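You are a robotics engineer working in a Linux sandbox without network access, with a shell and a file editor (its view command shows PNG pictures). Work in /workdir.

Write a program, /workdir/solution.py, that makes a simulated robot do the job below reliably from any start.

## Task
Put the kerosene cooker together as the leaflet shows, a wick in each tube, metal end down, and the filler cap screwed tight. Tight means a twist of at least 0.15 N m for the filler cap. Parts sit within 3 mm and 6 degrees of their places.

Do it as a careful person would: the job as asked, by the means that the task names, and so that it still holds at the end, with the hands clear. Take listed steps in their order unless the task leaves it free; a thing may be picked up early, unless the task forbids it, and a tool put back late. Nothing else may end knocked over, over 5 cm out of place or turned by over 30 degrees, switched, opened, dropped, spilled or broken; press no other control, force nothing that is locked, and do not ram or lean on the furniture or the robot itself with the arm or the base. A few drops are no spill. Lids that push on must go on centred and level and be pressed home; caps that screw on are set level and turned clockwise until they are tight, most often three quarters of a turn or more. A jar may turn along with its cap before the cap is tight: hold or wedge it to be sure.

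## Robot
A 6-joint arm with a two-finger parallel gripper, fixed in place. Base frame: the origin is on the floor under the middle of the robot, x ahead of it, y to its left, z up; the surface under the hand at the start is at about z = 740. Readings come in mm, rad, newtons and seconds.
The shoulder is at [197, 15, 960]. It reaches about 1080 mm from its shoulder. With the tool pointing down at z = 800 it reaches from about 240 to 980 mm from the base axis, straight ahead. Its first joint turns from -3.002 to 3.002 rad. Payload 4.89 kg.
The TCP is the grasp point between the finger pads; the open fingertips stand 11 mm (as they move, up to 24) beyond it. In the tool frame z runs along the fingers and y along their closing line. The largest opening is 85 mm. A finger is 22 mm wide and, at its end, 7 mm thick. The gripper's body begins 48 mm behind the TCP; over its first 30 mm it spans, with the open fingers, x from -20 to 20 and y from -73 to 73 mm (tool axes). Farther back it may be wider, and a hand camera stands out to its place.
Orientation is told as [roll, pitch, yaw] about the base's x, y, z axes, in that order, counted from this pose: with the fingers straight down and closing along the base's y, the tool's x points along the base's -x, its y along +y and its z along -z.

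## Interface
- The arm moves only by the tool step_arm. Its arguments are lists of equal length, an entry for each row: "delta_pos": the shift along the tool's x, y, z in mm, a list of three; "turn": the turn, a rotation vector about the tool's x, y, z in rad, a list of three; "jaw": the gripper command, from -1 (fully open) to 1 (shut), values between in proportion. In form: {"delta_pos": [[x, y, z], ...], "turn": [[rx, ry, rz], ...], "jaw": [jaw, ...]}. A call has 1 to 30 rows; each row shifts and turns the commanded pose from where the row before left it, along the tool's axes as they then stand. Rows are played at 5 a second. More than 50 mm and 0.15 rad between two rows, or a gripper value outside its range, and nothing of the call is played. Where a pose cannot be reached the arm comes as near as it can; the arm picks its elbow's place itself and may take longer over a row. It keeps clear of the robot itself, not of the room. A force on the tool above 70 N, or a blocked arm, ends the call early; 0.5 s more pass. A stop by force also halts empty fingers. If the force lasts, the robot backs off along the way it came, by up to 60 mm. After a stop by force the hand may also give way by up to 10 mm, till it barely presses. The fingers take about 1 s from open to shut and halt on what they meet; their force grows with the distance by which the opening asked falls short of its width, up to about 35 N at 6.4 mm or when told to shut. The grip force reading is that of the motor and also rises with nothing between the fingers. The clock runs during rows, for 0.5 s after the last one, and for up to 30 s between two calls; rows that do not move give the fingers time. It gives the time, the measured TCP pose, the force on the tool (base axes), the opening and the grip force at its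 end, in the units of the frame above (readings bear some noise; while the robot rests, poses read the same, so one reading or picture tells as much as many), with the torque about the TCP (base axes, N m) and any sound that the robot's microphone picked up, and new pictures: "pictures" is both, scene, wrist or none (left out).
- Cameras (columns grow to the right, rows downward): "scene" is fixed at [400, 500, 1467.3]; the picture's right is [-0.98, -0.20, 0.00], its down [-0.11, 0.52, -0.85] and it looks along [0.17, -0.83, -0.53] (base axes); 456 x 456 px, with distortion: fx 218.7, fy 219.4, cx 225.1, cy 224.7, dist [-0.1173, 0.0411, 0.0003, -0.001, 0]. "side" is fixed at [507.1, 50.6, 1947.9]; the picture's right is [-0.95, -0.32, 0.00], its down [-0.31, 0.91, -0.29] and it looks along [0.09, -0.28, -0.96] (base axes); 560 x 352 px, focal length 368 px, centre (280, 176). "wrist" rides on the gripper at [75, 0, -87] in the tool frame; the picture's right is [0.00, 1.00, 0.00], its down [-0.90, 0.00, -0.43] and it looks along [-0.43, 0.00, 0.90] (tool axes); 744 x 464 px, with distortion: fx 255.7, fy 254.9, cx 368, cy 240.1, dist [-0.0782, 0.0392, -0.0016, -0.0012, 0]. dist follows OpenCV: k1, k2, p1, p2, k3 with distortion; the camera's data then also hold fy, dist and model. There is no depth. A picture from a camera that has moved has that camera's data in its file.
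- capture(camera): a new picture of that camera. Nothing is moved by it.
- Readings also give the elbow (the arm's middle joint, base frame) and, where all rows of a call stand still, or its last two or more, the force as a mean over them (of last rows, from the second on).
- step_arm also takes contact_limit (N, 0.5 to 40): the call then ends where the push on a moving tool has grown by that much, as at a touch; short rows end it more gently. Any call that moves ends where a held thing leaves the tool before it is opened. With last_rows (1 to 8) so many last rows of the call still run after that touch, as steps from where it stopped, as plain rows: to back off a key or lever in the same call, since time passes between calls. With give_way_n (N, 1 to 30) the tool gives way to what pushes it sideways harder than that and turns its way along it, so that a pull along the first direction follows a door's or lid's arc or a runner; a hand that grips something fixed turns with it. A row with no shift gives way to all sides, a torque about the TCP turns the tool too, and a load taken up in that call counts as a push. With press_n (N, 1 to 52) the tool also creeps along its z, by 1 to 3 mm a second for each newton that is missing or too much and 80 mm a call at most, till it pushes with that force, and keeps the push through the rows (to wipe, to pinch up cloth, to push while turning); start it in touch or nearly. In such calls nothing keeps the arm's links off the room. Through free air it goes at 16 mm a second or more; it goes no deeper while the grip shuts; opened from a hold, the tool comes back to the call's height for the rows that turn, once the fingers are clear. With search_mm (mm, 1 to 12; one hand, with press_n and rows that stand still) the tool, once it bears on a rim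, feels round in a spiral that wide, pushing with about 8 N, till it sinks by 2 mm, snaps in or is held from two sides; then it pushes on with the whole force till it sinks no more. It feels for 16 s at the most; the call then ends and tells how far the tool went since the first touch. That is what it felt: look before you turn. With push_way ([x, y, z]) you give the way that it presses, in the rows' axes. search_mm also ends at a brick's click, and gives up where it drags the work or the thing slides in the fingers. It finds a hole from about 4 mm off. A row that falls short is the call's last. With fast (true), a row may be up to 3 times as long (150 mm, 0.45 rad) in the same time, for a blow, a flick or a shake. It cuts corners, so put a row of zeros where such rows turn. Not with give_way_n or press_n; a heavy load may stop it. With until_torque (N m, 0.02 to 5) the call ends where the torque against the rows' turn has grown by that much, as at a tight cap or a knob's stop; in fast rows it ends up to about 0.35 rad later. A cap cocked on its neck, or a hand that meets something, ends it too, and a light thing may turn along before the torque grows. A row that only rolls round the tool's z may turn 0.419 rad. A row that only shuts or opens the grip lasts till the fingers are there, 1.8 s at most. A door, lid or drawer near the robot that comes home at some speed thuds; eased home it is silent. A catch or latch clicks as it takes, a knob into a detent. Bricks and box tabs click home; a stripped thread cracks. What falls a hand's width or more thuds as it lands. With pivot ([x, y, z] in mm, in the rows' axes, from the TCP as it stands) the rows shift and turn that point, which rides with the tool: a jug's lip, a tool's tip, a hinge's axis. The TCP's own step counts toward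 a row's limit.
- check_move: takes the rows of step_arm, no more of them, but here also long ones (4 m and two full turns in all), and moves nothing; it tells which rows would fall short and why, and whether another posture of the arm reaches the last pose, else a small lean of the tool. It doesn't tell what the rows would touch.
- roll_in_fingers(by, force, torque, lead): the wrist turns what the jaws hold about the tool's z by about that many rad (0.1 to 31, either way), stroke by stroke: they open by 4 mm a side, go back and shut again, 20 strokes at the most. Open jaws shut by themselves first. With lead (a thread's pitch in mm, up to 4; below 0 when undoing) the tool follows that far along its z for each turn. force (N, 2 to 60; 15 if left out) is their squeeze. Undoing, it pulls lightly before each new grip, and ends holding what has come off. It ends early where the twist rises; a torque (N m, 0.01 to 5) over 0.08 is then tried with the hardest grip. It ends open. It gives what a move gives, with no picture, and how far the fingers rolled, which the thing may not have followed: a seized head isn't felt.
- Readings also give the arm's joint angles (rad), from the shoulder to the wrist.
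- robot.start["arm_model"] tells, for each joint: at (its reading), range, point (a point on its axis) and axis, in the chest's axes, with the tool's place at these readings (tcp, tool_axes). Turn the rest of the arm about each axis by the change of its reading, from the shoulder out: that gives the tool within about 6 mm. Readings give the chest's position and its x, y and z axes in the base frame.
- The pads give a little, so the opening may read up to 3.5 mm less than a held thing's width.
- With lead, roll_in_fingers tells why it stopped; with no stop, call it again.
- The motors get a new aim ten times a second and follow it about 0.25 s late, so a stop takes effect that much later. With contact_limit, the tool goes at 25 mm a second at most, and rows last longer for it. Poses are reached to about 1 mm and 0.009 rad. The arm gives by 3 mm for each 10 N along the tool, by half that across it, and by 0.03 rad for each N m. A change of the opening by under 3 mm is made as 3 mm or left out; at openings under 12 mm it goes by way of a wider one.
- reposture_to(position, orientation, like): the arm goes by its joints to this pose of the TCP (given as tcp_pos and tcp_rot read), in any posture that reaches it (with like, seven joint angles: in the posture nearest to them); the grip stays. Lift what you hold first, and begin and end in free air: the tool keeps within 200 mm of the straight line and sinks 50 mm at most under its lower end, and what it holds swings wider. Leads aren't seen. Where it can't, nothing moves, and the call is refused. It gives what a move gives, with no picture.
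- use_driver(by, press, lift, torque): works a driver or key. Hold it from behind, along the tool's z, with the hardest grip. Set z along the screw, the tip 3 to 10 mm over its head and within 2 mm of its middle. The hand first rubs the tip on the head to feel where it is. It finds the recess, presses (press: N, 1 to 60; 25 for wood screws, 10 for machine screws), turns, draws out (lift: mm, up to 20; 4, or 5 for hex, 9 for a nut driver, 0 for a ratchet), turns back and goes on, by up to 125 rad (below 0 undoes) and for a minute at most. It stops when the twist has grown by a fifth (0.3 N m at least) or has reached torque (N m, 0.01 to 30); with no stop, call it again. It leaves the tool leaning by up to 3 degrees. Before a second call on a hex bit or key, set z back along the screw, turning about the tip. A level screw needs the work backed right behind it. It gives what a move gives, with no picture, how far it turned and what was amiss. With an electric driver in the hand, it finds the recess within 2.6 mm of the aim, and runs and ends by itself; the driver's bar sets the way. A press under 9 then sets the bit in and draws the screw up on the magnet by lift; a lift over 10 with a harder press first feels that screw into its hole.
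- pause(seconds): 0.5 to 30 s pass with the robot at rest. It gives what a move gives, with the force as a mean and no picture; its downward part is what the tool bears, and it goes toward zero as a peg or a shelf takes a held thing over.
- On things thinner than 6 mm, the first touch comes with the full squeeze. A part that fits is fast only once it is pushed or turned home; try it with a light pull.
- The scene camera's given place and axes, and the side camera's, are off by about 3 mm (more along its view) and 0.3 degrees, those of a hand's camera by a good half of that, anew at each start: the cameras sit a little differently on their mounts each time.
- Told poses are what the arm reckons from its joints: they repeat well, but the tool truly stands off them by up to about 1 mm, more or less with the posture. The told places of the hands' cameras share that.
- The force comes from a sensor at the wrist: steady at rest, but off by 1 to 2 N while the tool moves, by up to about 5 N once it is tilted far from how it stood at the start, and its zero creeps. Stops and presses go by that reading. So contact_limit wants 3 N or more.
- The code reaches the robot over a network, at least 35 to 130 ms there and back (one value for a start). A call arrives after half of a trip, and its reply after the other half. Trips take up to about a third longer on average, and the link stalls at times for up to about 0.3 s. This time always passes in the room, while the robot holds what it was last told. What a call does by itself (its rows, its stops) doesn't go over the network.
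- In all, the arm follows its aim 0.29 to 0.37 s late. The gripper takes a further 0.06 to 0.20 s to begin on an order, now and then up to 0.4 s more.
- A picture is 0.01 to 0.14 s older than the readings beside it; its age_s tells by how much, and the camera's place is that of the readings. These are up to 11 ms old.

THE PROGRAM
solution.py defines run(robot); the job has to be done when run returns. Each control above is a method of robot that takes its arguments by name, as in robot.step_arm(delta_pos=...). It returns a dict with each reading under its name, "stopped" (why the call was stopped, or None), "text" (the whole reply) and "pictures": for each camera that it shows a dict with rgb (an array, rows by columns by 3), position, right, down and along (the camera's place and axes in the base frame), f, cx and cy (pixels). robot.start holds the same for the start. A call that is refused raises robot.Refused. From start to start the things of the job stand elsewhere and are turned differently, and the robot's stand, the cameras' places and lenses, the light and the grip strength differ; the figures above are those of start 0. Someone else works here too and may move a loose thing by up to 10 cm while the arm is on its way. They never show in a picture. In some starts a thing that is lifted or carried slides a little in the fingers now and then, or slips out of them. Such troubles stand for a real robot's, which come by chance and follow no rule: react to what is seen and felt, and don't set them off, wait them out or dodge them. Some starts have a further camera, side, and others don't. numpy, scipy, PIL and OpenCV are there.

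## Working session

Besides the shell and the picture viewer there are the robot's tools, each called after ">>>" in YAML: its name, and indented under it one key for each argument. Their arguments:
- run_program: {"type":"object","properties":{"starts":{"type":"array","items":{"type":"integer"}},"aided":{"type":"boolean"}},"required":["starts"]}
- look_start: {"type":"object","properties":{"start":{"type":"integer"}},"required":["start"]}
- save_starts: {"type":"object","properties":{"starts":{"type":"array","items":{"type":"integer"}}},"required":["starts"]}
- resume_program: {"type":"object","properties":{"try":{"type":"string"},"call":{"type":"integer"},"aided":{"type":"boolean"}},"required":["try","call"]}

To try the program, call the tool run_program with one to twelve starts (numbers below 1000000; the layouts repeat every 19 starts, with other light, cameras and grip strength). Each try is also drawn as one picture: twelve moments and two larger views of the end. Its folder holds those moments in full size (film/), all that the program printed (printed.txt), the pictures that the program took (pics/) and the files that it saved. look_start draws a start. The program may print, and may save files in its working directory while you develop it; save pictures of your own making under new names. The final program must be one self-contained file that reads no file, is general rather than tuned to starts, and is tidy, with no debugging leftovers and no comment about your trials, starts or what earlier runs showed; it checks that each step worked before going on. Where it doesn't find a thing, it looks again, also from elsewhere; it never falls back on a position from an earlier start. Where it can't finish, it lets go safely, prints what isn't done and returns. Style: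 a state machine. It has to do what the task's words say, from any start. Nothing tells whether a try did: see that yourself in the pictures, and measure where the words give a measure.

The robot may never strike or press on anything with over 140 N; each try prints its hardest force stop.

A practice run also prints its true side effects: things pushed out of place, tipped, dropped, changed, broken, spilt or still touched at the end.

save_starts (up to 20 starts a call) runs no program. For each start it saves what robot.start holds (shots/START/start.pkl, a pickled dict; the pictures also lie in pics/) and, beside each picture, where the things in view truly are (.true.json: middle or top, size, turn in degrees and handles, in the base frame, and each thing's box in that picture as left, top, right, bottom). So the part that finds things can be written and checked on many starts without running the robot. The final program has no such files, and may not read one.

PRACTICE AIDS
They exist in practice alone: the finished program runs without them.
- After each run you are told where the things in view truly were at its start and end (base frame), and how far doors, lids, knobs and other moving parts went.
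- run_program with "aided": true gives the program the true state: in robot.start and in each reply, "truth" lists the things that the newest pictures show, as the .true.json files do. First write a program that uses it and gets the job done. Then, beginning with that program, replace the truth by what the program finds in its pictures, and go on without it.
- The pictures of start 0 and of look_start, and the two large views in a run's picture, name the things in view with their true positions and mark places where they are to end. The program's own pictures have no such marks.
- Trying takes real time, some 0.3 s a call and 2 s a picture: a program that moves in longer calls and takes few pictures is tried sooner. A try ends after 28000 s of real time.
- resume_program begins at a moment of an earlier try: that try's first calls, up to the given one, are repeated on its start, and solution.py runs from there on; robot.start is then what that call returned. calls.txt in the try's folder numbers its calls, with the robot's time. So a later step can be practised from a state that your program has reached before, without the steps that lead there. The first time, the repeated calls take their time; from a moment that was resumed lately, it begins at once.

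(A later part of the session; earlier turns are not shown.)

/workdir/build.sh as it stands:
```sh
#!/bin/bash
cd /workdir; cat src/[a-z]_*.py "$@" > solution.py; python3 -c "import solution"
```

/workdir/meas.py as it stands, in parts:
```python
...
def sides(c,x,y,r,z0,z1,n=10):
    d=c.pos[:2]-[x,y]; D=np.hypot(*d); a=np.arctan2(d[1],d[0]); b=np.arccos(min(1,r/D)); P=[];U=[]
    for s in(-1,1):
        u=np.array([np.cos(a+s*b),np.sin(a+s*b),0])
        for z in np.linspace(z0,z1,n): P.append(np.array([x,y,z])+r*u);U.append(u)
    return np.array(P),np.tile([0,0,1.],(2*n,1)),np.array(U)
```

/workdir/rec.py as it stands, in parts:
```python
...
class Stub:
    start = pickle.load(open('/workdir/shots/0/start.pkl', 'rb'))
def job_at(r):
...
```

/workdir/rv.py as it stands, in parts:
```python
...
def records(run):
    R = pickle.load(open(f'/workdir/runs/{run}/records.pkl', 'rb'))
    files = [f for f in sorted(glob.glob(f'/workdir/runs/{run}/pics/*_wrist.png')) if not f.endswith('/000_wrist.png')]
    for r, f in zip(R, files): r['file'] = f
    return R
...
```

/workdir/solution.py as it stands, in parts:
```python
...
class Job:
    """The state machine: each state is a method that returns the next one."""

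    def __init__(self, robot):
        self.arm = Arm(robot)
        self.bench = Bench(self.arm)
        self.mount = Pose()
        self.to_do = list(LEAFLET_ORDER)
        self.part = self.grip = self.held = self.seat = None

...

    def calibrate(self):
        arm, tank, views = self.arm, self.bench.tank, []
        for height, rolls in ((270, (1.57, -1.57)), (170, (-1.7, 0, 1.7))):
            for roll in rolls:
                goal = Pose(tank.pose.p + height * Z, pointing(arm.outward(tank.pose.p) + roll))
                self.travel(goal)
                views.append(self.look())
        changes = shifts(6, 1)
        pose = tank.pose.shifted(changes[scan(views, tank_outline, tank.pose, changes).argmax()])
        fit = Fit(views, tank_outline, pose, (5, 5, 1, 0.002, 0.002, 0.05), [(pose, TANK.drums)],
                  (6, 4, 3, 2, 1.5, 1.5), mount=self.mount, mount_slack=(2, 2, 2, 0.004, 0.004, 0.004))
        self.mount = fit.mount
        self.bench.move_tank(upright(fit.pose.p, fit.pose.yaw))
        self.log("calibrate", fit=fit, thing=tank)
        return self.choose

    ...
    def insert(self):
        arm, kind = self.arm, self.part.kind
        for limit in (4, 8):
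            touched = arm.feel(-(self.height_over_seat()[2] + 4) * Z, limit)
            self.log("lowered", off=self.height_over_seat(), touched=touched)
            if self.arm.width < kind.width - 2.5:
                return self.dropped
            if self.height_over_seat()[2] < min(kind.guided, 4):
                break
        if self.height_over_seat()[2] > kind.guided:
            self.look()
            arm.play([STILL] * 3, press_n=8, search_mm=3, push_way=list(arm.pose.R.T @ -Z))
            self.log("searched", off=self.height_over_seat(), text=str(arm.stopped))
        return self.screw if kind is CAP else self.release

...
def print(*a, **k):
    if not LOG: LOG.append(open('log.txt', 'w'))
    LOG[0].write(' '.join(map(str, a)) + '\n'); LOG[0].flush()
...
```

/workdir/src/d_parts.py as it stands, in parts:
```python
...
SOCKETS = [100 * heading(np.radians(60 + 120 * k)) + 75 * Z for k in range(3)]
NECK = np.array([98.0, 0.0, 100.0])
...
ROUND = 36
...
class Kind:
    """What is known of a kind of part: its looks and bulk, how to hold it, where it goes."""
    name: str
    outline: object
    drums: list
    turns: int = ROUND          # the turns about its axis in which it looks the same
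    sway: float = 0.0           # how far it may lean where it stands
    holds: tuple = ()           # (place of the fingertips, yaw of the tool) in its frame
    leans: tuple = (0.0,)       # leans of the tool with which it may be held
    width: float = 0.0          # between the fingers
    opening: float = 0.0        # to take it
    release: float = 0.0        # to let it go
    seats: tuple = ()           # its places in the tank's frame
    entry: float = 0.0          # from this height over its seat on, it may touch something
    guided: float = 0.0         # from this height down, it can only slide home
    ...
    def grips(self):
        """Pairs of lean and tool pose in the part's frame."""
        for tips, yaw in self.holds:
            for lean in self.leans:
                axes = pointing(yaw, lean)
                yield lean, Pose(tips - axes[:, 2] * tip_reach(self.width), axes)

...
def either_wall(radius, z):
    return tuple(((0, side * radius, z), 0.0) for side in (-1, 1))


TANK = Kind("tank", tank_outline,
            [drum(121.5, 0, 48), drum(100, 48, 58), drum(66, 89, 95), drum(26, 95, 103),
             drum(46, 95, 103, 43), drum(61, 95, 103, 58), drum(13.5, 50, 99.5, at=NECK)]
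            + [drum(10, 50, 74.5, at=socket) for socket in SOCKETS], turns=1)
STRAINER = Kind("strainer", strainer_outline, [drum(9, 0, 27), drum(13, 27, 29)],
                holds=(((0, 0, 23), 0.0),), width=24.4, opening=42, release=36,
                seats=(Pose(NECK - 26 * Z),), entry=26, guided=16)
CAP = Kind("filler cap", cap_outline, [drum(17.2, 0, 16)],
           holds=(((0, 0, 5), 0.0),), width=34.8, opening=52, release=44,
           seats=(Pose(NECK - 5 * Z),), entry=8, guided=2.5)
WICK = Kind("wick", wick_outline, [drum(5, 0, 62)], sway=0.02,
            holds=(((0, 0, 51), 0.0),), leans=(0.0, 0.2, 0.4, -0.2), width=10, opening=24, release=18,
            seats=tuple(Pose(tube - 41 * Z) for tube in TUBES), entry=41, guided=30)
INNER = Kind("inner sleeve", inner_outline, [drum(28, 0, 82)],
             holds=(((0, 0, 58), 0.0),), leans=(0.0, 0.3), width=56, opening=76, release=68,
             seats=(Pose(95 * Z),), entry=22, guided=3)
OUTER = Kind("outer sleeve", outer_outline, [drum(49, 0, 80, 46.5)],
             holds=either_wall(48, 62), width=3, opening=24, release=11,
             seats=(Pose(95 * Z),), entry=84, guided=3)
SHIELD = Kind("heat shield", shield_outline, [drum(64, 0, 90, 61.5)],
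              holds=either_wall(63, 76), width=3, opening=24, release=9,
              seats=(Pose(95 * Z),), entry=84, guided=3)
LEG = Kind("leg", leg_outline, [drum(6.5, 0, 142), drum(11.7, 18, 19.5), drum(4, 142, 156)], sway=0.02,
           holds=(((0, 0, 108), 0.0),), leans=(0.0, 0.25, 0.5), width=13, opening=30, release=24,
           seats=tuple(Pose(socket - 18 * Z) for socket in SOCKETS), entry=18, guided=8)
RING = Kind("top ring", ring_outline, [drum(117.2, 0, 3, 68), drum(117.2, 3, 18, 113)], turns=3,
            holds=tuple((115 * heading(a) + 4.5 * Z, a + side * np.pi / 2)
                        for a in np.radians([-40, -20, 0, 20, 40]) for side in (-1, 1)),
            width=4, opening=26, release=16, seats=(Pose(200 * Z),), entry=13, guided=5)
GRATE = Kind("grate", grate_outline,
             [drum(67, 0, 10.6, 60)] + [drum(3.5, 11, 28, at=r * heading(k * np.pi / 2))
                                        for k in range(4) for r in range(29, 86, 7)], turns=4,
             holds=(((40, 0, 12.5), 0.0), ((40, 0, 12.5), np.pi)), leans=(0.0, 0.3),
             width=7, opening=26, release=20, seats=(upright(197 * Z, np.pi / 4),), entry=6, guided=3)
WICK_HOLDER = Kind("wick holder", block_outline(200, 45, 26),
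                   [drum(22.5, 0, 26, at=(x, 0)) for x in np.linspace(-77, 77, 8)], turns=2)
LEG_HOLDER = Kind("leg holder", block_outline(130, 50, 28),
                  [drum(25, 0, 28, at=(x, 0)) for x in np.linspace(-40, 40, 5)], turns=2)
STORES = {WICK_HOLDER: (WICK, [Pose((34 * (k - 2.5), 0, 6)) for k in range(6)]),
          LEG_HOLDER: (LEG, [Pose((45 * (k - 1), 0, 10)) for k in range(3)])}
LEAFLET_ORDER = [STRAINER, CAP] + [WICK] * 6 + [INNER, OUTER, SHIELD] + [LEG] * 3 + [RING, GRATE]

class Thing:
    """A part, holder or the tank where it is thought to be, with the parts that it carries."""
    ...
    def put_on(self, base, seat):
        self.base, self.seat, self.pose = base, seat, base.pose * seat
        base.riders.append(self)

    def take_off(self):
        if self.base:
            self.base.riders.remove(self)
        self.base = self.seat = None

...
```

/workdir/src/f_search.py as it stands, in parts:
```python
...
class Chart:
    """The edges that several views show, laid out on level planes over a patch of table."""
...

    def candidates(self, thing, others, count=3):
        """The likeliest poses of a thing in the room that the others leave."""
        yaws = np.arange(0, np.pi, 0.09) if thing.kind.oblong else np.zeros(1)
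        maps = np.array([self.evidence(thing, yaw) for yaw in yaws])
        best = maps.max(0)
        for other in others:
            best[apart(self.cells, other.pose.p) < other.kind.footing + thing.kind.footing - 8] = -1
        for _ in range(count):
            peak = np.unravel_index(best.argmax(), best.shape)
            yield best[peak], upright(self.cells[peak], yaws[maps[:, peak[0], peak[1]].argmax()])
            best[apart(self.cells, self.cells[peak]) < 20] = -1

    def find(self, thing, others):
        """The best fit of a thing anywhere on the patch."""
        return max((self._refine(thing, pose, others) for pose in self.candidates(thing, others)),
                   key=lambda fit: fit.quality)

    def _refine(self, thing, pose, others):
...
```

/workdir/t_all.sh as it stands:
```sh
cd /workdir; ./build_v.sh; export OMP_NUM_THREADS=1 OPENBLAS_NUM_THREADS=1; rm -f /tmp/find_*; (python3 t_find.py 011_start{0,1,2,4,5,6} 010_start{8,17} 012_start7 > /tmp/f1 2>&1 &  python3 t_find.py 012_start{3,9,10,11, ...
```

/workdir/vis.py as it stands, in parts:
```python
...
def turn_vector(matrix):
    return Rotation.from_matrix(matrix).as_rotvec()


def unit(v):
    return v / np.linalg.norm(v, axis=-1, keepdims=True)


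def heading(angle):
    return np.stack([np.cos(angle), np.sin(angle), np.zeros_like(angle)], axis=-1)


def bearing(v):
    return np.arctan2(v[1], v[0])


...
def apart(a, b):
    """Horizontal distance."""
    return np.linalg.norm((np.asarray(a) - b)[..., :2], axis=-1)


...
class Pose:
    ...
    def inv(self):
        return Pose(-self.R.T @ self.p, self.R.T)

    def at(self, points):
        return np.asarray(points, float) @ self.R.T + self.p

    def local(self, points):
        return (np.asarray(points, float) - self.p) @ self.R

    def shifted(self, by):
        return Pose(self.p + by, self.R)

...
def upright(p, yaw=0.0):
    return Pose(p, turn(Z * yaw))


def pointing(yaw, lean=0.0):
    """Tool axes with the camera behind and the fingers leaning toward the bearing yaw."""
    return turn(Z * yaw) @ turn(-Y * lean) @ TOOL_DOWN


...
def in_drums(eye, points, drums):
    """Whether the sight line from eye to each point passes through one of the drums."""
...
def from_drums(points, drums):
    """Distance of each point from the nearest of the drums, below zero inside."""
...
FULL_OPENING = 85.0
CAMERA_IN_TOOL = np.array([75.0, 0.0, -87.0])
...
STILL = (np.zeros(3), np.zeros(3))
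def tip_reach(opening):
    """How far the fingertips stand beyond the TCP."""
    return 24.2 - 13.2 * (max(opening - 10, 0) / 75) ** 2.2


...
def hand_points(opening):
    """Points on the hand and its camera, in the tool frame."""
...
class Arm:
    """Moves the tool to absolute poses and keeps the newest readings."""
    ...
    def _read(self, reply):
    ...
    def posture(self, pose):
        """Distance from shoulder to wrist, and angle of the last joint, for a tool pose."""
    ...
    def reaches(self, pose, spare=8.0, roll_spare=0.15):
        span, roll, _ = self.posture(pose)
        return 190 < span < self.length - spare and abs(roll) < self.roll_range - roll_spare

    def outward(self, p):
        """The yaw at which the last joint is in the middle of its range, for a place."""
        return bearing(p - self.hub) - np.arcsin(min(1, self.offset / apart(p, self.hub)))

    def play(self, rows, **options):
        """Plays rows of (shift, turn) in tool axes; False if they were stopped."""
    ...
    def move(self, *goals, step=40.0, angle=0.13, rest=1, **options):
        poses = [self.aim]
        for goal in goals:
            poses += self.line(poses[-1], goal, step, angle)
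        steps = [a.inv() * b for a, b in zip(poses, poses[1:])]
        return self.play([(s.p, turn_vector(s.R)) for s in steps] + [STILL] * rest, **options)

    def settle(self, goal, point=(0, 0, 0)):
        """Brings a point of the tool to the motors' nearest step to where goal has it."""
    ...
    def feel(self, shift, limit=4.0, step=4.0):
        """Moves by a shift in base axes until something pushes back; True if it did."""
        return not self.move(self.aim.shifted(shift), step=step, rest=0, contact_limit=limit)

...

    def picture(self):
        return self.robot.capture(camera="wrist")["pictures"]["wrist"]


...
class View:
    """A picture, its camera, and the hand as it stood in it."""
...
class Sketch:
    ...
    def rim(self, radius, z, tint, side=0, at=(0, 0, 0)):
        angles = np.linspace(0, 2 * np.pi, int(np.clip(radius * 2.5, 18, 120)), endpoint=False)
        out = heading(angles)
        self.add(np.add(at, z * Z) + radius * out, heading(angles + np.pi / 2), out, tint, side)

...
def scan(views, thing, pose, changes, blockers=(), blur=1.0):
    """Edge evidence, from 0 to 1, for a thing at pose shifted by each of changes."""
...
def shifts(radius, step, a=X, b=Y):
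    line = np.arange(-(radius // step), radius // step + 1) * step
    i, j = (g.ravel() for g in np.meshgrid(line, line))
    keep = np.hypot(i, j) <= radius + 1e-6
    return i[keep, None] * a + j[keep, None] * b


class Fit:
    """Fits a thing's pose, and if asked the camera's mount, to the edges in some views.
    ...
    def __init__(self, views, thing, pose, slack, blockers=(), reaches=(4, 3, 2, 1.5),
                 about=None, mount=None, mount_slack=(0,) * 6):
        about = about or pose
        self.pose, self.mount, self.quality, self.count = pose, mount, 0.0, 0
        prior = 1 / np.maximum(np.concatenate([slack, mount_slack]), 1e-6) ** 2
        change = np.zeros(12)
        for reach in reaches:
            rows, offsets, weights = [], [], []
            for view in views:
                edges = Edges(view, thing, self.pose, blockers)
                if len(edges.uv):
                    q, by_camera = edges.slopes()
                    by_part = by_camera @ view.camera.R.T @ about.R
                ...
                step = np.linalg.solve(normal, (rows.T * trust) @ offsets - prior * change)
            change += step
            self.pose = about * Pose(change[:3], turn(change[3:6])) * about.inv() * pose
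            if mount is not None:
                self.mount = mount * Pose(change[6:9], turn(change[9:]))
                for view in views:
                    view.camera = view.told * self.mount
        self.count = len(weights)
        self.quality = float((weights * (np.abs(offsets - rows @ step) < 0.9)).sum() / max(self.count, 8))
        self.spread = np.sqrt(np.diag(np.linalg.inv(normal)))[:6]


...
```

```bash
cd /workdir
python3 - <<'E'
s=open('/workdir/src/d_parts.py').read()
def rep(a,b):
    global s
    assert a in s, a
    s=s.replace(a,b)
rep('''holds=tuple((115 * heading(a) + 4.5 * Z, a + side * np.pi / 2)''','''holds=tuple((92.6 * heading(a) + Z, a + side * np.pi / 2)''')
rep("width=4, opening=26, release=16, seats=(Pose(200 * Z),)","width=49.5, opening=64, release=59, seats=(Pose(200 * Z),)")
rep("holds=(((0, 0, 23), 0.0),), width=24.4","holds=(((0, 0, 23), 0.0),), leans=(0.0, 0.3), width=24.4")
rep("holds=either_wall(48, 62), width=3, opening=24, release=11,","holds=either_wall(47.8, 62), leans=(0.0, 0.3), width=2.5, opening=24, release=11,")
rep("holds=either_wall(63, 76), width=3, opening=24, release=9,","holds=either_wall(62.8, 73), leans=(0.0, 0.3), width=2.5, opening=24, release=9,")
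rep("leans=(0.0, 0.25, 0.5), width=13","leans=(0.0, 0.25, 0.5, 0.75), width=13")
rep("((40, 0, 12.5), 0.0), ((40, 0, 12.5), np.pi)","((36, 0, 10), 0.0), ((36, 0, 10), np.pi)")
open('/workdir/src/d_parts.py','w').write(s)
s=open('/workdir/src/f_search.py').read()
rep('''        """The best fit of a thing anywhere on the patch."""
        return max((self._refine(thing, pose, others) for pose in self.candidates(thing, others)),
                   key=lambda fit: fit.quality)
''','''        """The thing's pose, or None if nothing on the patch looks enough like it."""
        fits = [(evidence, self._refine(thing, pose, others))
                for evidence, pose in self.candidates(thing, others)]
        evidence, fit = max(fits, key=lambda pair: pair[0] * pair[1].quality)
        return fit.pose if evidence * fit.quality > thing.kind.likeness else None
''')
rep("def candidates(self, thing, others, count=3):","def candidates(self, thing, others, count=2):")
rep('''        for other in others:
''','''        for other in (other for other in others if not other.base):
''')
open('/workdir/src/f_search.py','w').write(s)
s=open('/workdir/src/d_parts.py').read()
rep('''    sway: float''','''    likeness: float = 0.16      # the least evidence on which a search takes something for it
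    sway: float''')
rep("for socket in SOCKETS], turns=1)","for socket in SOCKETS], turns=1, likeness=0.04)")
rep("113)], turns=3,","113)], turns=3, likeness=0.07,")
rep("turns=4,","turns=4, likeness=0.05,")
rep("8)], turns=2)","8)], turns=2, likeness=0.12)")
rep("5)], turns=2)","5)], turns=2, likeness=0.12)")
rep("LEAFLET_ORDER =","PLAINEST_FIRST = [TANK, RING, WICK_HOLDER, LEG_HOLDER, SHIELD, GRATE, OUTER, INNER, CAP, STRAINER]\nLEAFLET_ORDER =")
open('/workdir/src/d_parts.py','w').write(s)
s=open('/workdir/src/c_vision.py').read()
rep("self.pose, self.mount, self.quality, self.count = pose, mount, 0.0, 0","self.pose, self.mount, self.quality, self.count = pose, mount, 0.0, 0\n        self.spread = np.array(slack, float)")
rep('''        self.quality = float((weights * (np.abs(offsets - rows @ step) < 0.9)).sum() / max(self.count, 8))''','''        agreeing = weights * (np.abs(offsets - rows @ step) < 0.9)
        self.quality = agreeing.sum() / max(self.count, 20 * len(views))''')
open('/workdir/src/c_vision.py','w').write(s)
E
cat > src/e_bench.py <<'E'
# ---------------------------------------------------------------- the bench and moves over it

TABLE = 740.0
WRIST_RADIUS = 55.0


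def spun(pose, kind):
    """The poses in which a part looks the same as in this one."""
    return [pose * upright(np.zeros(3), 2 * np.pi * k / kind.turns) for k in range(kind.turns)]


def hover_over(kind, grip):
    """How far the hand stands over its grip while it looks at the part."""
    return kind.height + 20 - grip.at(tip_reach(kind.width) * Z)[2]


class Bench:
    """Where everything stands, and the choice of grips and ways that keep clear of it."""

    def __init__(self, arm):
        self.arm, self.things, self.tank, self.table = arm, [], None, TABLE

    def others(self, thing):
        return [t for t in self.things if t is not thing and t.base is not thing]

    def loose(self, kind):
        return [t for t in self.things if t.kind is kind and t.base is not self.tank]

    def top(self, things):
        return max([t.pose.p[2] + t.kind.height for t in things] + [self.table])

    def hover(self, part, seat):
        """The height over its seat at which a part is clear of all that the tank carries."""
        top = self.top([self.tank] + self.tank.riders)
        return max(part.kind.entry + 14, top + 10 - self.tank.pose.at(seat.p)[2])

    def gaps(self, tools, cloud, without):
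        """For each tool pose, the distance of the cloud and the wrist from each thing."""
        points = np.array([tool.at(cloud) for tool in tools])
        wrists = np.array([self.arm.posture(tool)[2] for tool in tools])
        gaps = [points[..., 2].min(1) - self.table + 12]
        for thing in self.others(without):
            near = apart(points, thing.pose.p) < thing.kind.radius + 45 + 160 * thing.pose.tilt
            hand = np.full(near.shape, 45.0)
            hand[near] = from_drums(thing.pose.local(points[near]), thing.kind.drums)
            wrist = from_drums(thing.pose.local(wrists), thing.kind.drums) - WRIST_RADIUS
            gaps.append(np.minimum(hand.min(1), wrist.min(1)))
        return np.array(gaps).T

    def costs(self, tools, part, held, opening, least_rise):
        """How awkward each tool pose is, and the way up from it with the part in hand."""
        costs, hand = np.full(len(tools), np.inf), hand_points(opening)
        able = [k for k, tool in enumerate(tools)
                if self.arm.reaches(tool) and self.arm.reaches(tool.shifted(least_rise * Z))]
        if able:
            load = np.vstack([hand, held.at(part.kind.points())])
            gaps = self.gaps([tools[k] for k in able], hand, part)
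            gaps = np.minimum(gaps, self.gaps([tools[k].shifted(least_rise * Z) for k in able], hand, part))
            ways = [self.way_up(tools[k], self.safe_height(tools[k], load, part)) for k in able]
            for share in (0.15, 0.4, 0.7):
                poses = [low.shifted(share * (top.p - low.p)) for low, top in ways]
                gaps = np.minimum(gaps, self.gaps(poses, load, part))
            rolls = np.array([self.arm.posture(tools[k])[1] for k in able])
            costs[able] = (np.maximum(20 - gaps, 0) ** 2).sum(1) + 6 * rolls ** 2
        return costs

    def seat_costs(self, part, seats, held):
        """How awkward it is to set a held part into each of these seats (tank frame)."""
        kind = part.kind
        tools = [self.tank.pose * seat * held.inv() for seat in seats]
        costs = self.costs(tools, part, held, kind.release, kind.entry + 14)
        if kind is LEG:
            mouth = self.tank.pose.at(seats[0].p + (kind.entry + 1) * Z) + 12 * heading(np.arange(6.0))
            for k, tool in enumerate(tools):
                eye = tool.at(CAMERA_IN_TOOL) + kind.entry * Z
                costs[k] += 100 * any(in_drums(t.pose.local(eye), t.pose.local(mouth), t.kind.drums).any()
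                                      for t in self.others(part))
        return costs

    def choose_grip(self, part, seat):
        """The grip that best suits both places, as (cost, the part's pose for it, grip)."""
        kind, best = part.kind, (np.inf, None, None)
        poses, seats = spun(part.pose, kind), spun(seat, kind)
        for lean, grip in kind.grips():
            if 100 * abs(lean) < best[0]:
                take = self.costs([pose * grip for pose in poses], part, grip.inv(), kind.opening,
                                  hover_over(kind, grip))
                cost = 100 * abs(lean) + take.min() + self.seat_costs(part, seats, grip.inv()).min()
                if cost < best[0]:
                    best = cost, poses[take.argmin()], grip
        return best

    def safe_height(self, tool, cloud, without):
        """The tool's height at which the cloud passes over everything."""
        return self.top(self.others(without)) + 25 - (cloud @ tool.R.T)[:, 2].min()

    def within_reach(self, tool):
        """The tool pose, drawn in toward the robot as far as the arm's length demands."""
        inward = -heading(bearing(tool.p - self.arm.hub))
        for _ in range(30):
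            excess = self.arm.posture(tool)[0] - (self.arm.length - 9)
            if excess <= 0:
                break
            tool = tool.shifted((excess + 1) * inward)
        return tool

    def way_up(self, tool, z):
        """Two waypoints from a tool pose to the height z: straight up, then inward if need be."""
        low, top = tool, Pose([*tool.p[:2], max(z, tool.p[2])], tool.R)
        if self.arm.reaches(top, roll_spare=0):
            return top, top
        for rise in (64, 64, 64, 32, 16, 8, 4):
            if self.arm.reaches(low.shifted(rise * Z), roll_spare=0):
                low = low.shifted(rise * Z)
        return low, self.within_reach(top)


E
cat > src/g_job.py <<'E'
# ---------------------------------------------------------------- the job

SWEEPS = [[(540, b, 0) for b in (-65, -40, -15, 10)] + [(800, b, 0) for b in (10, -10, -30, -50)],
          [(760, b, 1.2) for b in (-80, -55, -30, -5, 20, 45)]
          + [(450, b, -1.2) for b in (45, 10, -25, -60, -95)]]
SWEEP_HEIGHT = 330.0
IN_HAND_SLACK = (2.0, 0.5, 0.6, 0.03, 0.015, 0.02)
NUDGES = [(0, 0), (0, 0), (2.5, 0), (-2.5, 0), (0, 2), (0, -2), (5, 0), (-5, 0)]
CAP_PITCH, CAP_TORQUE, CAP_SINKS = 2.3, 0.35, 4.5
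MOST_SETBACKS = 10


class Job:
    """The state machine: each state is a method that returns the next one."""

    def __init__(self, robot):
        self.arm = Arm(robot)
        self.bench = Bench(self.arm)
        self.mount = Pose()             # the camera's true place in the frame of its told one
        self.views, self.sweeps = [], 0
        self.to_do = list(LEAFLET_ORDER)
        self.part = self.seat = None    # the part in hand or next, and its place on the tank
        self.grip = self.held = None    # the tool in the part's frame; the part in the tool's
        self.taken_at = None
        self.wanted = None              # what a search is for
        self.setbacks = self.misses = 0
        self.trouble = None

    def run(self):
        state = self.survey
        while state:
            try:
                state = state()
            except self.arm.robot.Refused as refusal:
                state = self.setback(f"a move was refused ({refusal})", self.resume)

    # -- moving and looking

    def look(self):
        if self.held:
            self.part.pose = self.arm.pose * self.held
        return View(self.arm.picture(), self.mount, self.arm.pose, self.arm.width)

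    def travel(self, goal):
        """Goes over everything to goal and feels its way down; False if it was stopped."""
        arm, bench = self.arm, self.bench
        cloud, load = hand_points(max(arm.width, arm.opening)), self.part if self.held else None
        if self.held:
            cloud = np.vstack([cloud, self.held.at(self.part.kind.points())])
        z = max(bench.safe_height(pose, cloud, load) for pose in (arm.aim, goal))
        low, top = bench.way_up(goal, z)
        pace = 25 if load and load.kind is RING else 40
        if top.p[2] < goal.p[2] + 2:
            return arm.move(*bench.way_up(arm.aim, z), goal, step=pace, rest=2)
        return (arm.move(*bench.way_up(arm.aim, z), top, step=pace)
                and arm.move(low, goal, step=12, rest=2, contact_limit=10))

    def look_from(self, place, height, yaw):
        lean = np.arccos(-self.grip.R[2, 2]) * np.sign(self.grip.R[2, 0]) if self.held else 0.0
        goal = Pose([*place[:2], self.bench.table + height], pointing(yaw, lean))
        if self.held:
            cloud = self.held.at(self.part.kind.points())
            goal.p[2] = max(goal.p[2], self.bench.safe_height(goal, cloud, self.part))
        self.travel(self.bench.within_reach(goal))
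        return self.look()

    def look_around(self, place):
        return [self.look_from(place, 300, self.arm.outward(place) + roll) for roll in (-1.3, 0, 1.3)]

    def sweep(self, stations):
        return [self.look_from(self.arm.hub + radius * heading(np.radians(degrees)), SWEEP_HEIGHT,
                               np.radians(degrees) + roll) for radius, degrees, roll in stations]

    def chart(self, views, places, margin):
        return Chart(views, self.bench.table, np.min(places, 0) - margin, np.max(places, 0) + margin)

    def lost_hold(self):
        return self.held is not None and self.arm.width < self.part.kind.width * 0.4

    def setback(self, trouble, state):
        """Goes on with state after something went wrong, unless too much has."""
        self.log("!! " + trouble)
        self.trouble, self.setbacks = trouble, self.setbacks + 1
        return state if self.setbacks <= MOST_SETBACKS else self.give_up

    def interrupted(self):
        """The state after a move that did not come to its end."""
        if self.lost_hold():
            return self.setback(f"the {self.part.kind.name} slipped out", self.recover)
        self.wanted = self.bench.tank
        return self.setback("the hand met something", self.search)

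    def resume(self):
        if self.lost_hold():
            return self.interrupted()
        return self.carry if self.held else self.choose if self.bench.tank else self.survey

    # -- taking stock

    def survey(self):
        """Sweeps over the table, a new way each time, and finds the tank."""
        if self.sweeps == len(SWEEPS):
            return self.give_up
        if not self.views:
            self.arm.move(*self.bench.way_up(self.arm.aim, TABLE + SWEEP_HEIGHT))
        self.views += self.sweep(SWEEPS[self.sweeps])
        self.sweeps += 1
        if self.bench.tank:
            return self.take_stock
        pose = self.chart(self.views, [v.tool.p for v in self.views], 350).find(Thing(TANK), [])
        if not pose:
            return self.setback("the tank was not found", self.survey)
        self.bench.tank = Thing(TANK, pose)
        self.bench.things.append(self.bench.tank)
        return self.calibrate

    def calibrate(self):
        """Measures the tank, and how the camera sits on its mount, from five sides."""
        tank, middle = self.bench.tank, self.arm.outward(self.bench.tank.pose.p)
        views = [self.look_from(tank.pose.p, height, middle + roll)
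                 for height, roll in ((270, 1.57), (270, -1.57), (200, -1.7), (200, 0), (200, 1.7))]
        changes = shifts(6, 1)
        pose = tank.pose.shifted(changes[scan(views, tank, tank.pose, changes).argmax()])
        fit = Fit(views, tank, pose, (5, 5, 1, 0.002, 0.002, 0.05), (), (6, 4, 3, 2, 1.5, 1.5),
                  mount=self.mount, mount_slack=(2, 2, 2, 0.004, 0.004, 0.004))
        self.log("calibrate", fit=fit, thing=tank)
        if min(Fit([view], tank, fit.pose, (0.3,) * 3 + (0,) * 3, (), (1.5,)).quality for view in views) < 0.25:
            pose = self.chart(self.look_around(tank.pose.p), [tank.pose.p], 260).find(tank, [])
            tank.place(pose or tank.pose)
            return self.setback("the tank was not where it was seen", self.calibrate)
        self.mount, self.bench.table = fit.mount, fit.pose.p[2]
        tank.place(upright(fit.pose.p, fit.pose.yaw))
        for view in self.views:
            view.camera = view.told * self.mount
        return self.take_stock

    def take_stock(self):
        """Finds the parts and holders in the pictures of the sweeps."""
        bench = self.bench
        chart = self.chart(self.views, [v.tool.p for v in self.views], 350)
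        missing = []
        for kind in [k for k in PLAINEST_FIRST if all(t.kind is not k for t in bench.things)]:
            thing = Thing(kind)
            stored, places = STORES.get(kind, (None, []))
            for place in places:
                Thing(stored).put_on(thing, place)
            pose = chart.find(thing, bench.things)
            if pose:
                thing.place(pose)
                bench.things += [thing] + thing.riders
                self.log("found " + kind.name, at=pose.p)
            else:
                missing.append(kind.name)
        if missing:
            return self.setback(f"the {' and the '.join(missing)} could not be found", self.survey)
        self.views, self.setbacks = [], 0
        return self.choose

    # -- taking a part

    def choose(self):
        """Picks the next part, its seat and a grip that suits both."""
        if not self.to_do:
            return self.finish
        kind, bench, hub = self.to_do[0], self.bench, self.arm.hub
        taken = [t.seat.p for t in bench.tank.riders if t.kind is kind]
        free = [s for s in kind.seats if all(apart(s.p, p) > 10 for p in taken)]
        self.seat = max(free, key=lambda s: apart(bench.tank.pose.at(s.p), hub))
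        self.part = min(bench.loose(kind), key=lambda t: (t.base is not None, apart(t.pose.p, hub)))
        cost, pose, self.grip = bench.choose_grip(self.part, self.seat)
        if not pose:
            self.trouble = f"the {kind.name} or its place is out of reach"
            return self.give_up
        self.part.pose = pose
        self.log("choose " + kind.name, cost=cost, lean=np.arccos(-self.grip.R[2, 2]), roll=self.arm.posture(self.part.pose * self.grip)[1])
        return self.approach

    def approach(self):
        kind = self.part.kind
        self.arm.opening = kind.opening
        if self.travel((self.part.pose * self.grip).shifted(hover_over(kind, self.grip) * Z)):
            return self.locate
        return self.interrupted()

    def locate(self):
        """Measures the part from right above it."""
        part, kind, view = self.part, self.part.kind, self.look()
        changes, others = shifts(7, 0.7), self.bench.others(part)
        pose = part.pose.shifted(changes[scan([view], part, part.pose, changes, others).argmax()])
        slack = (3, 3, 0.4, kind.sway, kind.sway, 0.05 * (kind.turns < ROUND))
        fit = Fit([view], part, pose, slack, others, (3, 2, 1.5))
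        self.log("locate", fit=fit, thing=part)
        if fit.quality < 0.35:
            self.wanted = part.base or part
            return self.setback(f"the {kind.name} was not where it was seen", self.search)
        part.pose = fit.pose
        return self.grasp

    def grasp(self):
        arm, part, kind = self.arm, self.part, self.part.kind
        goal = part.pose * self.grip
        over = Pose([*goal.p[:2], arm.aim.p[2]], goal.R)
        arm.move(over)
        arm.settle(over, tip_reach(kind.width) * Z)
        arm.feel(goal.p - over.p, 5)
        self.log("down", err=arm.pose.p - goal.p)
        if arm.pose.p[2] < goal.p[2] + 3:
            arm.grip(0)
            if kind is RING and arm.width > kind.width - 4:
                # Only its thin floor is there for the inner finger, so the tips go on the table.
                arm.grip(kind.width + 5)
                arm.feel(-5 * Z, 3, step=1)
                arm.grip(0)
        self.log("shut")
        if not max(kind.width - 4, 1) < arm.width < kind.width + 4:
            arm.grip(kind.opening)
            arm.move(over)
            self.wanted = part.base or part
            return self.setback(f"the fingers missed the {kind.name}", self.search)
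        self.held = arm.pose.inv() * part.pose
        self.held.p[1] = self.grip.inv().p[1]
        self.taken_at, self.misses = arm.pose, 0
        part.take_off()
        return self.carry if arm.move(arm.aim.shifted(24 * Z), step=8) else self.interrupted()

    # -- setting it in

    def over_seat(self, height):
        """The tool's pose with the held part that high over its seat."""
        return (self.bench.tank.pose * self.seat).shifted(height * Z) * self.held.inv()

    def off_seat(self):
        """Where the held part is, seen from its seat."""
        return (self.bench.tank.pose * self.seat).inv() * self.arm.pose * self.held

    def carry(self):
        arm, bench, kind = self.arm, self.bench, self.part.kind
        seats = spun(self.seat, kind)
        costs = bench.seat_costs(self.part, seats, self.held)
        if np.isinf(costs.min()):
            return self.setback(f"the {kind.name} cannot be set in with this grip", self.put_back)
        if kind is CAP:
            costs = [abs(arm.posture(bench.tank.pose * s * self.held.inv())[1] + 2.7) for s in seats]
        self.seat = seats[np.argmin(costs)]
        low = self.over_seat(kind.entry + 14)
        goal = bench.way_up(low, self.over_seat(bench.hover(self.part, self.seat)).p[2])[0]
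        self.log("carry", cost=min(costs), roll=arm.posture(goal)[1])
        return self.aim if self.travel(goal) and not self.lost_hold() else self.interrupted()

    def measure_hold(self, view):
        """Finds how the part sits in the fingers; it is left as it was if it hardly shows."""
        part, tool, others = self.part, self.arm.pose, self.bench.others(self.part)
        pads = tool * Pose((tip_reach(part.kind.width) - 6) * Z)
        slides = np.array([(x, y, 0) for x in np.arange(-12, 12.1, 0.5) for y in (-1, 0, 1)])
        evidence = scan([view], part, part.pose, slides @ tool.R.T, others)
        slide = slides[np.argmax(evidence - 0.004 * np.linalg.norm(slides, axis=1))]
        start = part.pose.shifted(slide[0] * tool.R[:, 0])
        fit = Fit([view], part, start, IN_HAND_SLACK, others, (3, 2, 1.5), about=pads)
        self.log("in hand", fit=fit, thing=part, frame=tool)
        if fit.quality > 0.3 and fit.spread[0] < 1.2:
            part.pose, self.held = fit.pose, tool.inv() * fit.pose

    def measure_tank(self, view):
        """Measures the tank anew; False if it is not there."""
        tank, others = self.bench.tank, self.bench.others(self.bench.tank)
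        changes = shifts(4, 1)
        evidence = scan([view], tank, tank.pose, changes, others)
        start = tank.pose.shifted(changes[np.argmax(evidence - 0.01 * np.linalg.norm(changes, axis=1))])
        fit = Fit([view], tank, start, (1.5, 1.5, 0, 0, 0, 0.01), others, (3, 2, 1.5))
        self.log("tank", fit=fit, thing=tank)
        if fit.quality > 0.25:
            tank.place(fit.pose)
        return fit.quality > 0.25

    def aim(self):
        """Brings the part right over its seat, by pictures that show both."""
        arm, kind = self.arm, self.part.kind
        for _ in range(3):
            view = self.look()
            self.measure_hold(view)
            if not self.measure_tank(view):
                self.wanted = self.bench.tank
                return self.setback("the tank was not where it was seen", self.search)
            goal = self.over_seat(kind.entry + 5) * Pose([*NUDGES[self.misses], 0])
            far = np.linalg.norm(goal.p - arm.pose.p) > 3
            level = Pose([*goal.p[:2], arm.aim.p[2]], goal.R)
            if far and not arm.move(level, goal, step=12, contact_limit=8):
                return self.interrupted()
            if not arm.settle(goal, self.held.p) or self.lost_hold():
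                return self.interrupted()
            if not far:
                break
        return self.insert

    def insert(self):
        """Lowers the part by feel; how deep it gets tells whether it is in."""
        arm, kind = self.arm, self.part.kind
        for limit in (4, 8):
            if self.off_seat().p[2] > min(kind.guided, 4) and not self.lost_hold():
                arm.feel(-(self.off_seat().p[2] + 3) * Z, limit, step=2.5)
                self.log("lowered", off=self.off_seat().p)
        if self.off_seat().p[2] > kind.guided and self.misses == 1 and not self.lost_hold():
            arm.play([STILL] * 3, press_n=8, search_mm=4, push_way=list(arm.pose.R.T @ -Z))
            self.log("searched", off=self.off_seat().p, text=str(arm.stopped))
        if self.lost_hold():
            return self.interrupted()
        if self.off_seat().p[2] > kind.guided:
            return self.setback(f"the {kind.name} did not go in", self.withdraw)
        return self.confirm

    def confirm(self):
        """Makes sure, before letting go, that the part is in its seat and not beside it."""
        kind, view = self.part.kind, self.look()
        if kind.entry > 20 and kind.radius < 20:
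            return self.release
        self.measure_hold(view)
        self.measure_tank(view)
        off = self.off_seat()
        self.log("confirm", off=off.p, tilt=np.degrees(off.tilt))
        if self.misses < 3 and (np.hypot(*off.p[:2]) > 4 or off.tilt > 0.06):
            return self.setback(f"the {kind.name} did not sit straight", self.withdraw)
        return self.screw if kind is CAP else self.release

    def withdraw(self):
        self.misses += 1
        if not self.arm.move(self.arm.aim.shifted((self.part.kind.entry + 14 - self.off_seat().p[2]) * Z), step=8, rest=2):
            return self.interrupted()
        return self.aim if self.misses < len(NUDGES) else self.give_up

    def screw(self):
        """Turns the cap about the neck's axis until the twist rises."""
        arm, rolled = self.arm, 0.0
        arm.grip(CAP.release)
        centred = Pose([*self.bench.tank.pose.at(NECK)[:2], arm.aim.p[2]], pointing(arm.aim.yaw + np.pi))
        arm.move(centred)
        arm.settle(centred, tip_reach(CAP.width) * Z)
        for _ in range(4):
            rolled += arm.roll(by=16, force=20, torque=CAP_TORQUE, lead=CAP_PITCH)
            self.log("rolled", rolled=rolled, text=str(arm.stopped))
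            if "torque asked" in (arm.stopped or ""):
                break
        else:
            self.held, self.trouble = None, "the filler cap did not get tight"
            return self.give_up
        if rolled < CAP_SINKS / CAP_PITCH * np.pi:
            arm.roll(by=-rolled - 3, force=20, lead=-CAP_PITCH)
            arm.grip(0)
            return self.setback("the filler cap jammed on its thread", self.withdraw)
        self.seat = self.seat.shifted(-CAP_SINKS * Z)
        return self.release

    def release(self):
        arm, kind = self.arm, self.part.kind
        arm.grip(kind.release)
        self.held = None
        self.part.put_on(self.bench.tank, self.seat)
        arm.move(self.bench.way_up(arm.aim, arm.aim.p[2] + hover_over(kind, self.grip))[0], step=20, rest=2)
        return self.check

    def seated(self, views):
        """Whether the pictures show the part in its seat."""
        part, kind, others = self.part, self.part.kind, self.bench.others(self.part)
        fit = Fit(views, part, part.pose, (1.5, 1.5, 0.6, 0.015, 0.015, 0.03 * (kind.turns < ROUND)), others, (3, 2, 1.5))
        self.log("check", fit=fit, thing=part)
        off = part.pose.inv() * fit.pose
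        return fit.quality > 0.3 and np.linalg.norm(off.p) < 3 and off.tilt < 0.05

    def check(self):
        """Looks at the part that was let go, from more sides if there is doubt."""
        part, view = self.part, self.look()
        self.measure_tank(view)
        if not self.seated([view]):
            middle, height = self.arm.outward(part.pose.p), part.pose.p[2] + part.kind.height + 60 - self.bench.table
            if not self.seated([self.look_from(part.pose.p, height, middle + roll) for roll in (-1.5, 0, 1.5)]):
                self.log("!! not seated")
        self.to_do.pop(0)
        self.setbacks = 0
        return self.choose

    # -- when something is amiss

    def search(self):
        """Looks for the wanted thing round its last place, then all over the table."""
        bench, thing = self.bench, self.wanted
        others = bench.others(thing)
        pose = self.chart(self.look_around(thing.pose.p), [thing.pose.p], 140 + thing.kind.radius).find(thing, others)
        for stations in SWEEPS:
            if not pose:
                views = self.sweep(stations)
                pose = self.chart(views, [v.tool.p for v in views], 350).find(thing, others)
        if not pose:
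            self.trouble = f"the {thing.kind.name} could not be found"
            return self.give_up
        self.log("found " + thing.kind.name, at=pose.p, by=pose.p - thing.pose.p)
        thing.place(pose)
        return self.resume

    def recover(self):
        """Looks for a part that slipped out of the fingers."""
        arm, part = self.arm, self.part
        part.pose = self.taken_at * self.held
        self.held = None
        arm.grip(FULL_OPENING)
        if part.kind in (WICK, LEG):
            return self.choose
        self.wanted = part
        return self.search

    def put_back(self):
        """Sets the held part down where it was taken."""
        arm, part = self.arm, self.part
        if self.travel(self.taken_at.shifted(24 * Z)):
            arm.feel(-26 * Z)
        part.pose, self.held = arm.pose * self.held, None
        arm.grip(part.kind.opening)
        return self.choose

    def give_up(self):
        if self.held and not self.lost_hold():
            self.put_back()
        return self.finish

    def finish(self):
        arm, bench = self.arm, self.bench
        arm.move(*bench.way_up(arm.aim, max(bench.top(bench.things) + 100, TABLE + SWEEP_HEIGHT)))
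        if self.to_do:
            print(f"Stopped: {self.trouble}. Not put in: {', '.join(kind.name for kind in self.to_do)}.")
        else:
            print("The cooker is put together and its filler cap is tight.")


def run(robot):
    Job(robot).run()
E
python3 - <<'E'
s=open('/workdir/src/b_arm.py').read()
s=s.replace('''    def picture(self):''','''    def roll(self, **options):
        """Turns what is between the fingers, stroke by stroke; tells by how much."""
        self._read(self.robot.roll_in_fingers(**options))
        self.aim = self.pose
        return abs(self.reply["fingers rolled"])

    def picture(self):''')
open('/workdir/src/b_arm.py','w').write(s)
E
cat > dev.py <<'E'


import pickle, os, time, builtins
np.set_printoptions(precision=1, suppress=True, linewidth=200)
NAMES = {'stove tank': TANK, 'fuel strainer': STRAINER, 'filler cap': CAP, 'stove wick': WICK, 'inner burner sleeve': INNER,
         'outer burner sleeve': OUTER, 'heat shield': SHIELD, 'stove leg': LEG, 'top ring': RING, 'pot grate': GRATE, 'wick holder': WICK_HOLDER, 'leg holder': LEG_HOLDER}
KINDS = {k.name: k for k in NAMES.values()}
LOG = []
def note(*a):
    if not LOG: LOG.append(open('log.txt', 'w'))
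    LOG[0].write(' '.join(map(str, a)) + '\n'); LOG[0].flush()
class Spy:
    def __init__(s, robot): s.r = robot; s.start = robot.start; s.n = 0; s.truth = robot.start.get('truth', []); s.t = 0; s.Refused = getattr(robot, 'Refused', Exception)
    def __getattr__(s, k):
        def f(**kw):
            r = getattr(s.r, k)(**kw); s.n += 1; s.t = r.get('time_s', s.t)
            if k == 'capture': s.truth = r.get('truth', [])
            if r.get('stopped') and 'force on the tool changed' not in r['stopped'] and 'torque asked' not in r['stopped']: note('   ! call', s.n, k, r['stopped'][:110])
            for key in r:
                if 'sound' in key or 'heard' in key: note('   ! sound', s.n, r[key])
            return r
        return f
class Dev(Job):
    def __init__(s, robot):
        s.spy = Spy(robot); Job.__init__(s, s.spy); s.records = []
    def look(s):
        import sys
        v = Job.look(s); a = s.arm
        s.records.append(dict(n=s.spy.n, by=sys._getframe(1).f_code.co_name, pic=s.pic, tool=(a.pose.p, a.pose.R), width=a.width, truth=s.spy.truth, state=s.dump()))
        return v
    def dump(s):
        P = lambda p: None if p is None else (p.p.copy(), p.R.copy())
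        T = s.bench.things; I = lambda t: T.index(t) if t in T else None
        return dict(things=[(t.kind.name, P(t.pose), P(t.seat), I(t.base)) for t in T], mount=P(s.mount), to_do=[k.name for k in s.to_do], table=s.bench.table,
                    part=I(s.part), grip=P(s.grip), held=P(s.held), seat=P(s.seat), taken_at=P(s.taken_at), misses=s.misses)
    def restore(s, d):
        P = lambda p: None if p is None else Pose(*p)
        T = s.bench.things = [Thing(KINDS[n], P(p)) for n, p, _, _ in d['things']]
        for t, (n, p, seat, base) in zip(T, d['things']):
            if base is not None: t.put_on(T[base], P(seat)); t.pose = P(p)
            if n == 'tank': s.bench.tank = t
        for k in ('mount', 'grip', 'held', 'seat', 'taken_at'): setattr(s, k, P(d[k]))
        s.to_do = [KINDS[n] for n in d['to_do']]; s.bench.table = d['table']; s.misses = d['misses']
        s.part = None if d['part'] is None else T[d['part']]
    def nearest(s, thing, pose=None):
        c = (pose or thing.pose).at(thing.kind.height / 2 * Z)
        L = [t for t in s.spy.truth if NAMES.get(t['name']) is thing.kind]
        return min(L, key=lambda t: np.linalg.norm(t['centre'] - c)) if L else None
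    def log(s, tag, fit=None, thing=None, frame=None, **kw):
        a = s.arm; out = f'{s.spy.n:4d} {s.spy.t:6.1f} {tag}'
        if fit is not None:
            R = frame.R if frame else np.eye(3)
            out += f' q {fit.quality:.2f} n {fit.count} sx {fit.spread[0]:.1f} d {(fit.pose.p - thing.pose.p) @ R} r {np.degrees(turn_vector(fit.pose.R @ thing.pose.R.T)) @ R}'
            t = s.nearest(thing, fit.pose)
            if t: out += f" | true-fit {t['centre'] - fit.pose.at(thing.kind.height / 2 * Z)} tilt {t['tilt']} ({np.degrees(fit.pose.tilt):.1f}) z {t['foot_top_z']}"
        elif not tag.startswith(('choose', 'carry', 'found')):
            out += f" p {a.pose.p} F {a.force} w {a.width} g {a.reply['grasp_force']}"
        for k, v in kw.items(): out += f' {k} {np.round(v, 2) if not isinstance(v, (str, bool)) else v}'
        note(out)
    def save(s):
        for r in s.records: r['pic'] = {k: v for k, v in r['pic'].items() if k != 'rgb'}
        pickle.dump(s.records, open('records.pkl', 'wb'))
_picture = Arm.picture
def _keep(arm):
    Dev.pic = _picture(arm); return Dev.pic
Arm.picture = _keep
def run(robot):
    j = Dev(robot)
    try: j.run()
    finally: j.save()
E
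./build.sh dev.py; python3 - <<'E'
import sys; sys.path.insert(0,'/workdir')
from solution import *
g=Pose((0,0,0),pointing(1.0,0.3)); print(np.arccos(-g.R[2,2])*np.sign(g.R[2,0]), g.yaw, np.allclose(pointing(g.yaw+np.pi,0.3),g.R))
E
```

```text
-0.3000000000000005 -2.141592653589793 True
```

```bash
cd /workdir; sed -i 's/lean = np.arccos(-self.grip.R\[2, 2\]) \* np.sign(self.grip.R\[2, 0\]) if self.held else 0.0/lean = -np.arcsin(self.grip.R[2, 0]) if self.held else 0.0/' src/g_job.py; ./build.sh dev.py
cat > /tmp/dry.py <<'E'
# kinematic dry run of the first states with recorded pictures is not possible; check planner timing instead
import sys,time; sys.path.insert(0,'/workdir')
from solution import *
import solution
class Stub:
    start = pickle.load(open('/workdir/shots/0/start.pkl', 'rb'))
R=pickle.load(open('/workdir/runs/012_start16/records.pkl','rb'))
j=Dev(Stub()); b=j.bench
seen={}
for r in R[:8]:
    for t in r['truth']:
        if t['name'] in NAMES: seen[(t['name'],tuple(t['centre']))]=t
for t in seen.values():
    k=NAMES[t['name']]; th=Thing(k,upright([*t['centre'][:2],t['foot_top_z'][0]],np.radians(t['yaw']-(0 if k is WICK_HOLDER else 90)))); b.things.append(th)
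    if k is TANK: b.tank=th
for th in b.things:
    if th.kind is TANK: th.place(th.pose.shifted([float(sys.argv[1]),float(sys.argv[2]),0]))
j.log=lambda tag,**k: print(tag,{a:round(float(v),2) for a,v in k.items()},'%.1fs'%(time.process_time()-t0))
while j.to_do:
    if not b.loose(j.to_do[0]): j.to_do.pop(0); continue
    t0=time.process_time(); st=j.choose()
    if st!=j.approach: print('FAIL',j.trouble); j.to_do.pop(0); continue
    j.part.take_off(); j.part.put_on(b.tank,j.seat); j.to_do.pop(0)
E
python3 /tmp/dry.py 0 0; python3 /tmp/dry.py 80 -30 | grep -v wick
```

```text
choose strainer {'cost': 240.27, 'lean': 0.0, 'roll': -0.05} 0.6s
choose filler cap {'cost': 250.75, 'lean': 0.0, 'roll': -0.0} 0.4s
choose wick {'cost': 294.49, 'lean': 0.0, 'roll': -1.21} 1.2s
choose wick {'cost': 304.16, 'lean': 0.0, 'roll': -1.16} 1.2s
choose wick {'cost': 293.94, 'lean': 0.0, 'roll': -1.11} 1.4s
choose wick {'cost': 294.07, 'lean': 0.0, 'roll': -1.07} 1.4s
choose wick {'cost': 293.23, 'lean': 0.0, 'roll': -1.03} 1.4s
choose wick {'cost': 337.2, 'lean': 0.0, 'roll': 0.06} 1.4s
choose inner sleeve {'cost': 0.04, 'lean': 0.0, 'roll': -0.03} 0.4s
choose outer sleeve {'cost': 349.69, 'lean': 0.0, 'roll': 0.02} 1.1s
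choose heat shield {'cost': 355.66, 'lean': 0.0, 'roll': 0.01} 1.1s
choose leg {'cost': 128.68, 'lean': 0.25, 'roll': -0.54} 1.0s
choose leg {'cost': 5.99, 'lean': 0.0, 'roll': -0.65} 0.5s
choose leg {'cost': 30.39, 'lean': 0.25, 'roll': -0.08} 0.7s
FAIL the top ring or its place is out of reach
choose grate {'cost': 1.34, 'lean': 0.0, 'roll': 0.32} 0.1s
choose strainer {'cost': 275.04, 'lean': 0.3, 'roll': 0.89} 0.3s
FAIL the filler cap or its place is out of reach
choose inner sleeve {'cost': 30.03, 'lean': 0.3, 'roll': -0.03} 0.4s
choose outer sleeve {'cost': 371.74, 'lean': 0.3, 'roll': 0.02} 0.7s
choose heat shield {'cost': 363.38, 'lean': 0.0, 'roll': 0.01} 0.8s
choose leg {'cost': 340.94, 'lean': 0.5, 'roll': -0.54} 0.8s
choose leg {'cost': 6.04, 'lean': 0.0, 'roll': -0.65} 0.5s
choose leg {'cost': 29.97, 'lean': 0.25, 'roll': -0.08} 0.6s
FAIL the top ring or its place is out of reach
choose grate {'cost': 31.87, 'lean': 0.3, 'roll': 0.31} 0.1s
```

```bash
cd /workdir; python3 - <<'E'
def rep(a,b):
    global s
    assert a in s, a
    s=s.replace(a,b)
s=open('/workdir/src/d_parts.py').read()
rep("holds=(((0, 0, 5), 0.0),), width=34.8","holds=(((0, 0, 5), 0.0),), leans=(0.0, 0.3), width=34.8")
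open('/workdir/src/d_parts.py','w').write(s)
s=open('/workdir/src/e_bench.py').read()
rep('''        """The grip that best suits both places, as (cost, the part's pose for it, grip)."""
        kind, best = part.kind, (np.inf, None, None)
''','''        """The grip that best suits both places, as (cost, the part's pose for it, grip).

        Where there is none, the pose only tells whether the part itself is within reach.
        """
        kind, best = part.kind, (np.inf, None, None)
''')
rep('''                if cost < best[0]:
                    best = cost, poses[take.argmin()], grip
        return best
''','''                if cost < best[0] or (best[1] is None and take.min() < np.inf):
                    best = cost, poses[take.argmin()], grip
        return best

    def free_pull(self, thing, distance):
        """A shift that brings a thing that much nearer to the robot, well clear of the others."""
        inward = bearing(self.arm.hub - thing.pose.p)
        pulls = [distance / np.cos(a) * heading(inward + a) for a in np.linspace(-0.9, 0.9, 13)]
        points = np.vstack([t.pose.at(t.kind.points()) for t in self.others(thing)])

        def merit(pull):
            gap = min(apart(points, thing.pose.p + k * pull).min() for k in (0.5, 1)) - thing.kind.radius
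            return min(gap, 40) - 0.1 * np.linalg.norm(pull)
        return max(pulls, key=merit)
''')
open('/workdir/src/e_bench.py','w').write(s)
s=open('/workdir/src/g_job.py').read()
rep('''        if not pose:
            self.trouble = f"the {kind.name} or its place is out of reach"
            return self.give_up
        self.part.pose = pose
''','''        over_neck = Pose(bench.tank.pose.at(NECK + 50 * Z), pointing(self.arm.outward(bench.tank.pose.p)))
        if np.isinf(cost) or (kind is CAP and not self.arm.reaches(over_neck)):
            self.wanted = bench.tank if pose else self.part
            return self.setback(f"the {self.wanted.kind.name} is out of reach", self.draw_in)
        self.part.pose = pose
''')
rep('''    def recover(self):''','''    def draw_in(self):
        """Slides the tank nearer by a socket, or the top ring by hooking its rim."""
        arm, bench, thing = self.arm, self.bench, self.wanted
        excess = apart(thing.pose.p, arm.hub) - (arm.length + arm.wrist_link - 30)
        if thing.kind is RING:
            pull = bench.free_pull(thing, max(excess - 92, 25))
            tips, slack, arm.opening = thing.pose.p + 88 * unit(pull) + 11 * Z, 12, 0
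        elif thing.kind is TANK and all(rider.kind is not LEG for rider in thing.riders):
            pull = bench.free_pull(thing, max(excess + 98, 25))
            tips = max(thing.pose.at(SOCKETS), key=lambda p: p @ pull) - 9 * Z
            slack, arm.opening = 0, 40
        else:
            return self.give_up
        axes = [pointing(bearing(-pull), lean) for lean in (0, 0.25, 0.5, 0.7)]
        tools = [Pose(tips - R[:, 2] * tip_reach(20), R) for R in axes]
        tool = next((t for t in tools if arm.reaches(t) and arm.reaches(t.shifted(25 * Z))), None)
        if not tool:
            return self.give_up
        opening = arm.opening
        if self.travel(tool):
            arm.grip(0)
            arm.move(tool.shifted(pull + slack * unit(pull)), step=6, contact_limit=30)
            self.log("drawn in", pull=pull)
            arm.grip(opening)
            thing.place(thing.pose.shifted(pull))
        return self.search

    def recover(self):''')
open('/workdir/src/g_job.py','w').write(s)
E
./build.sh dev.py
```

```text
(no output)
```

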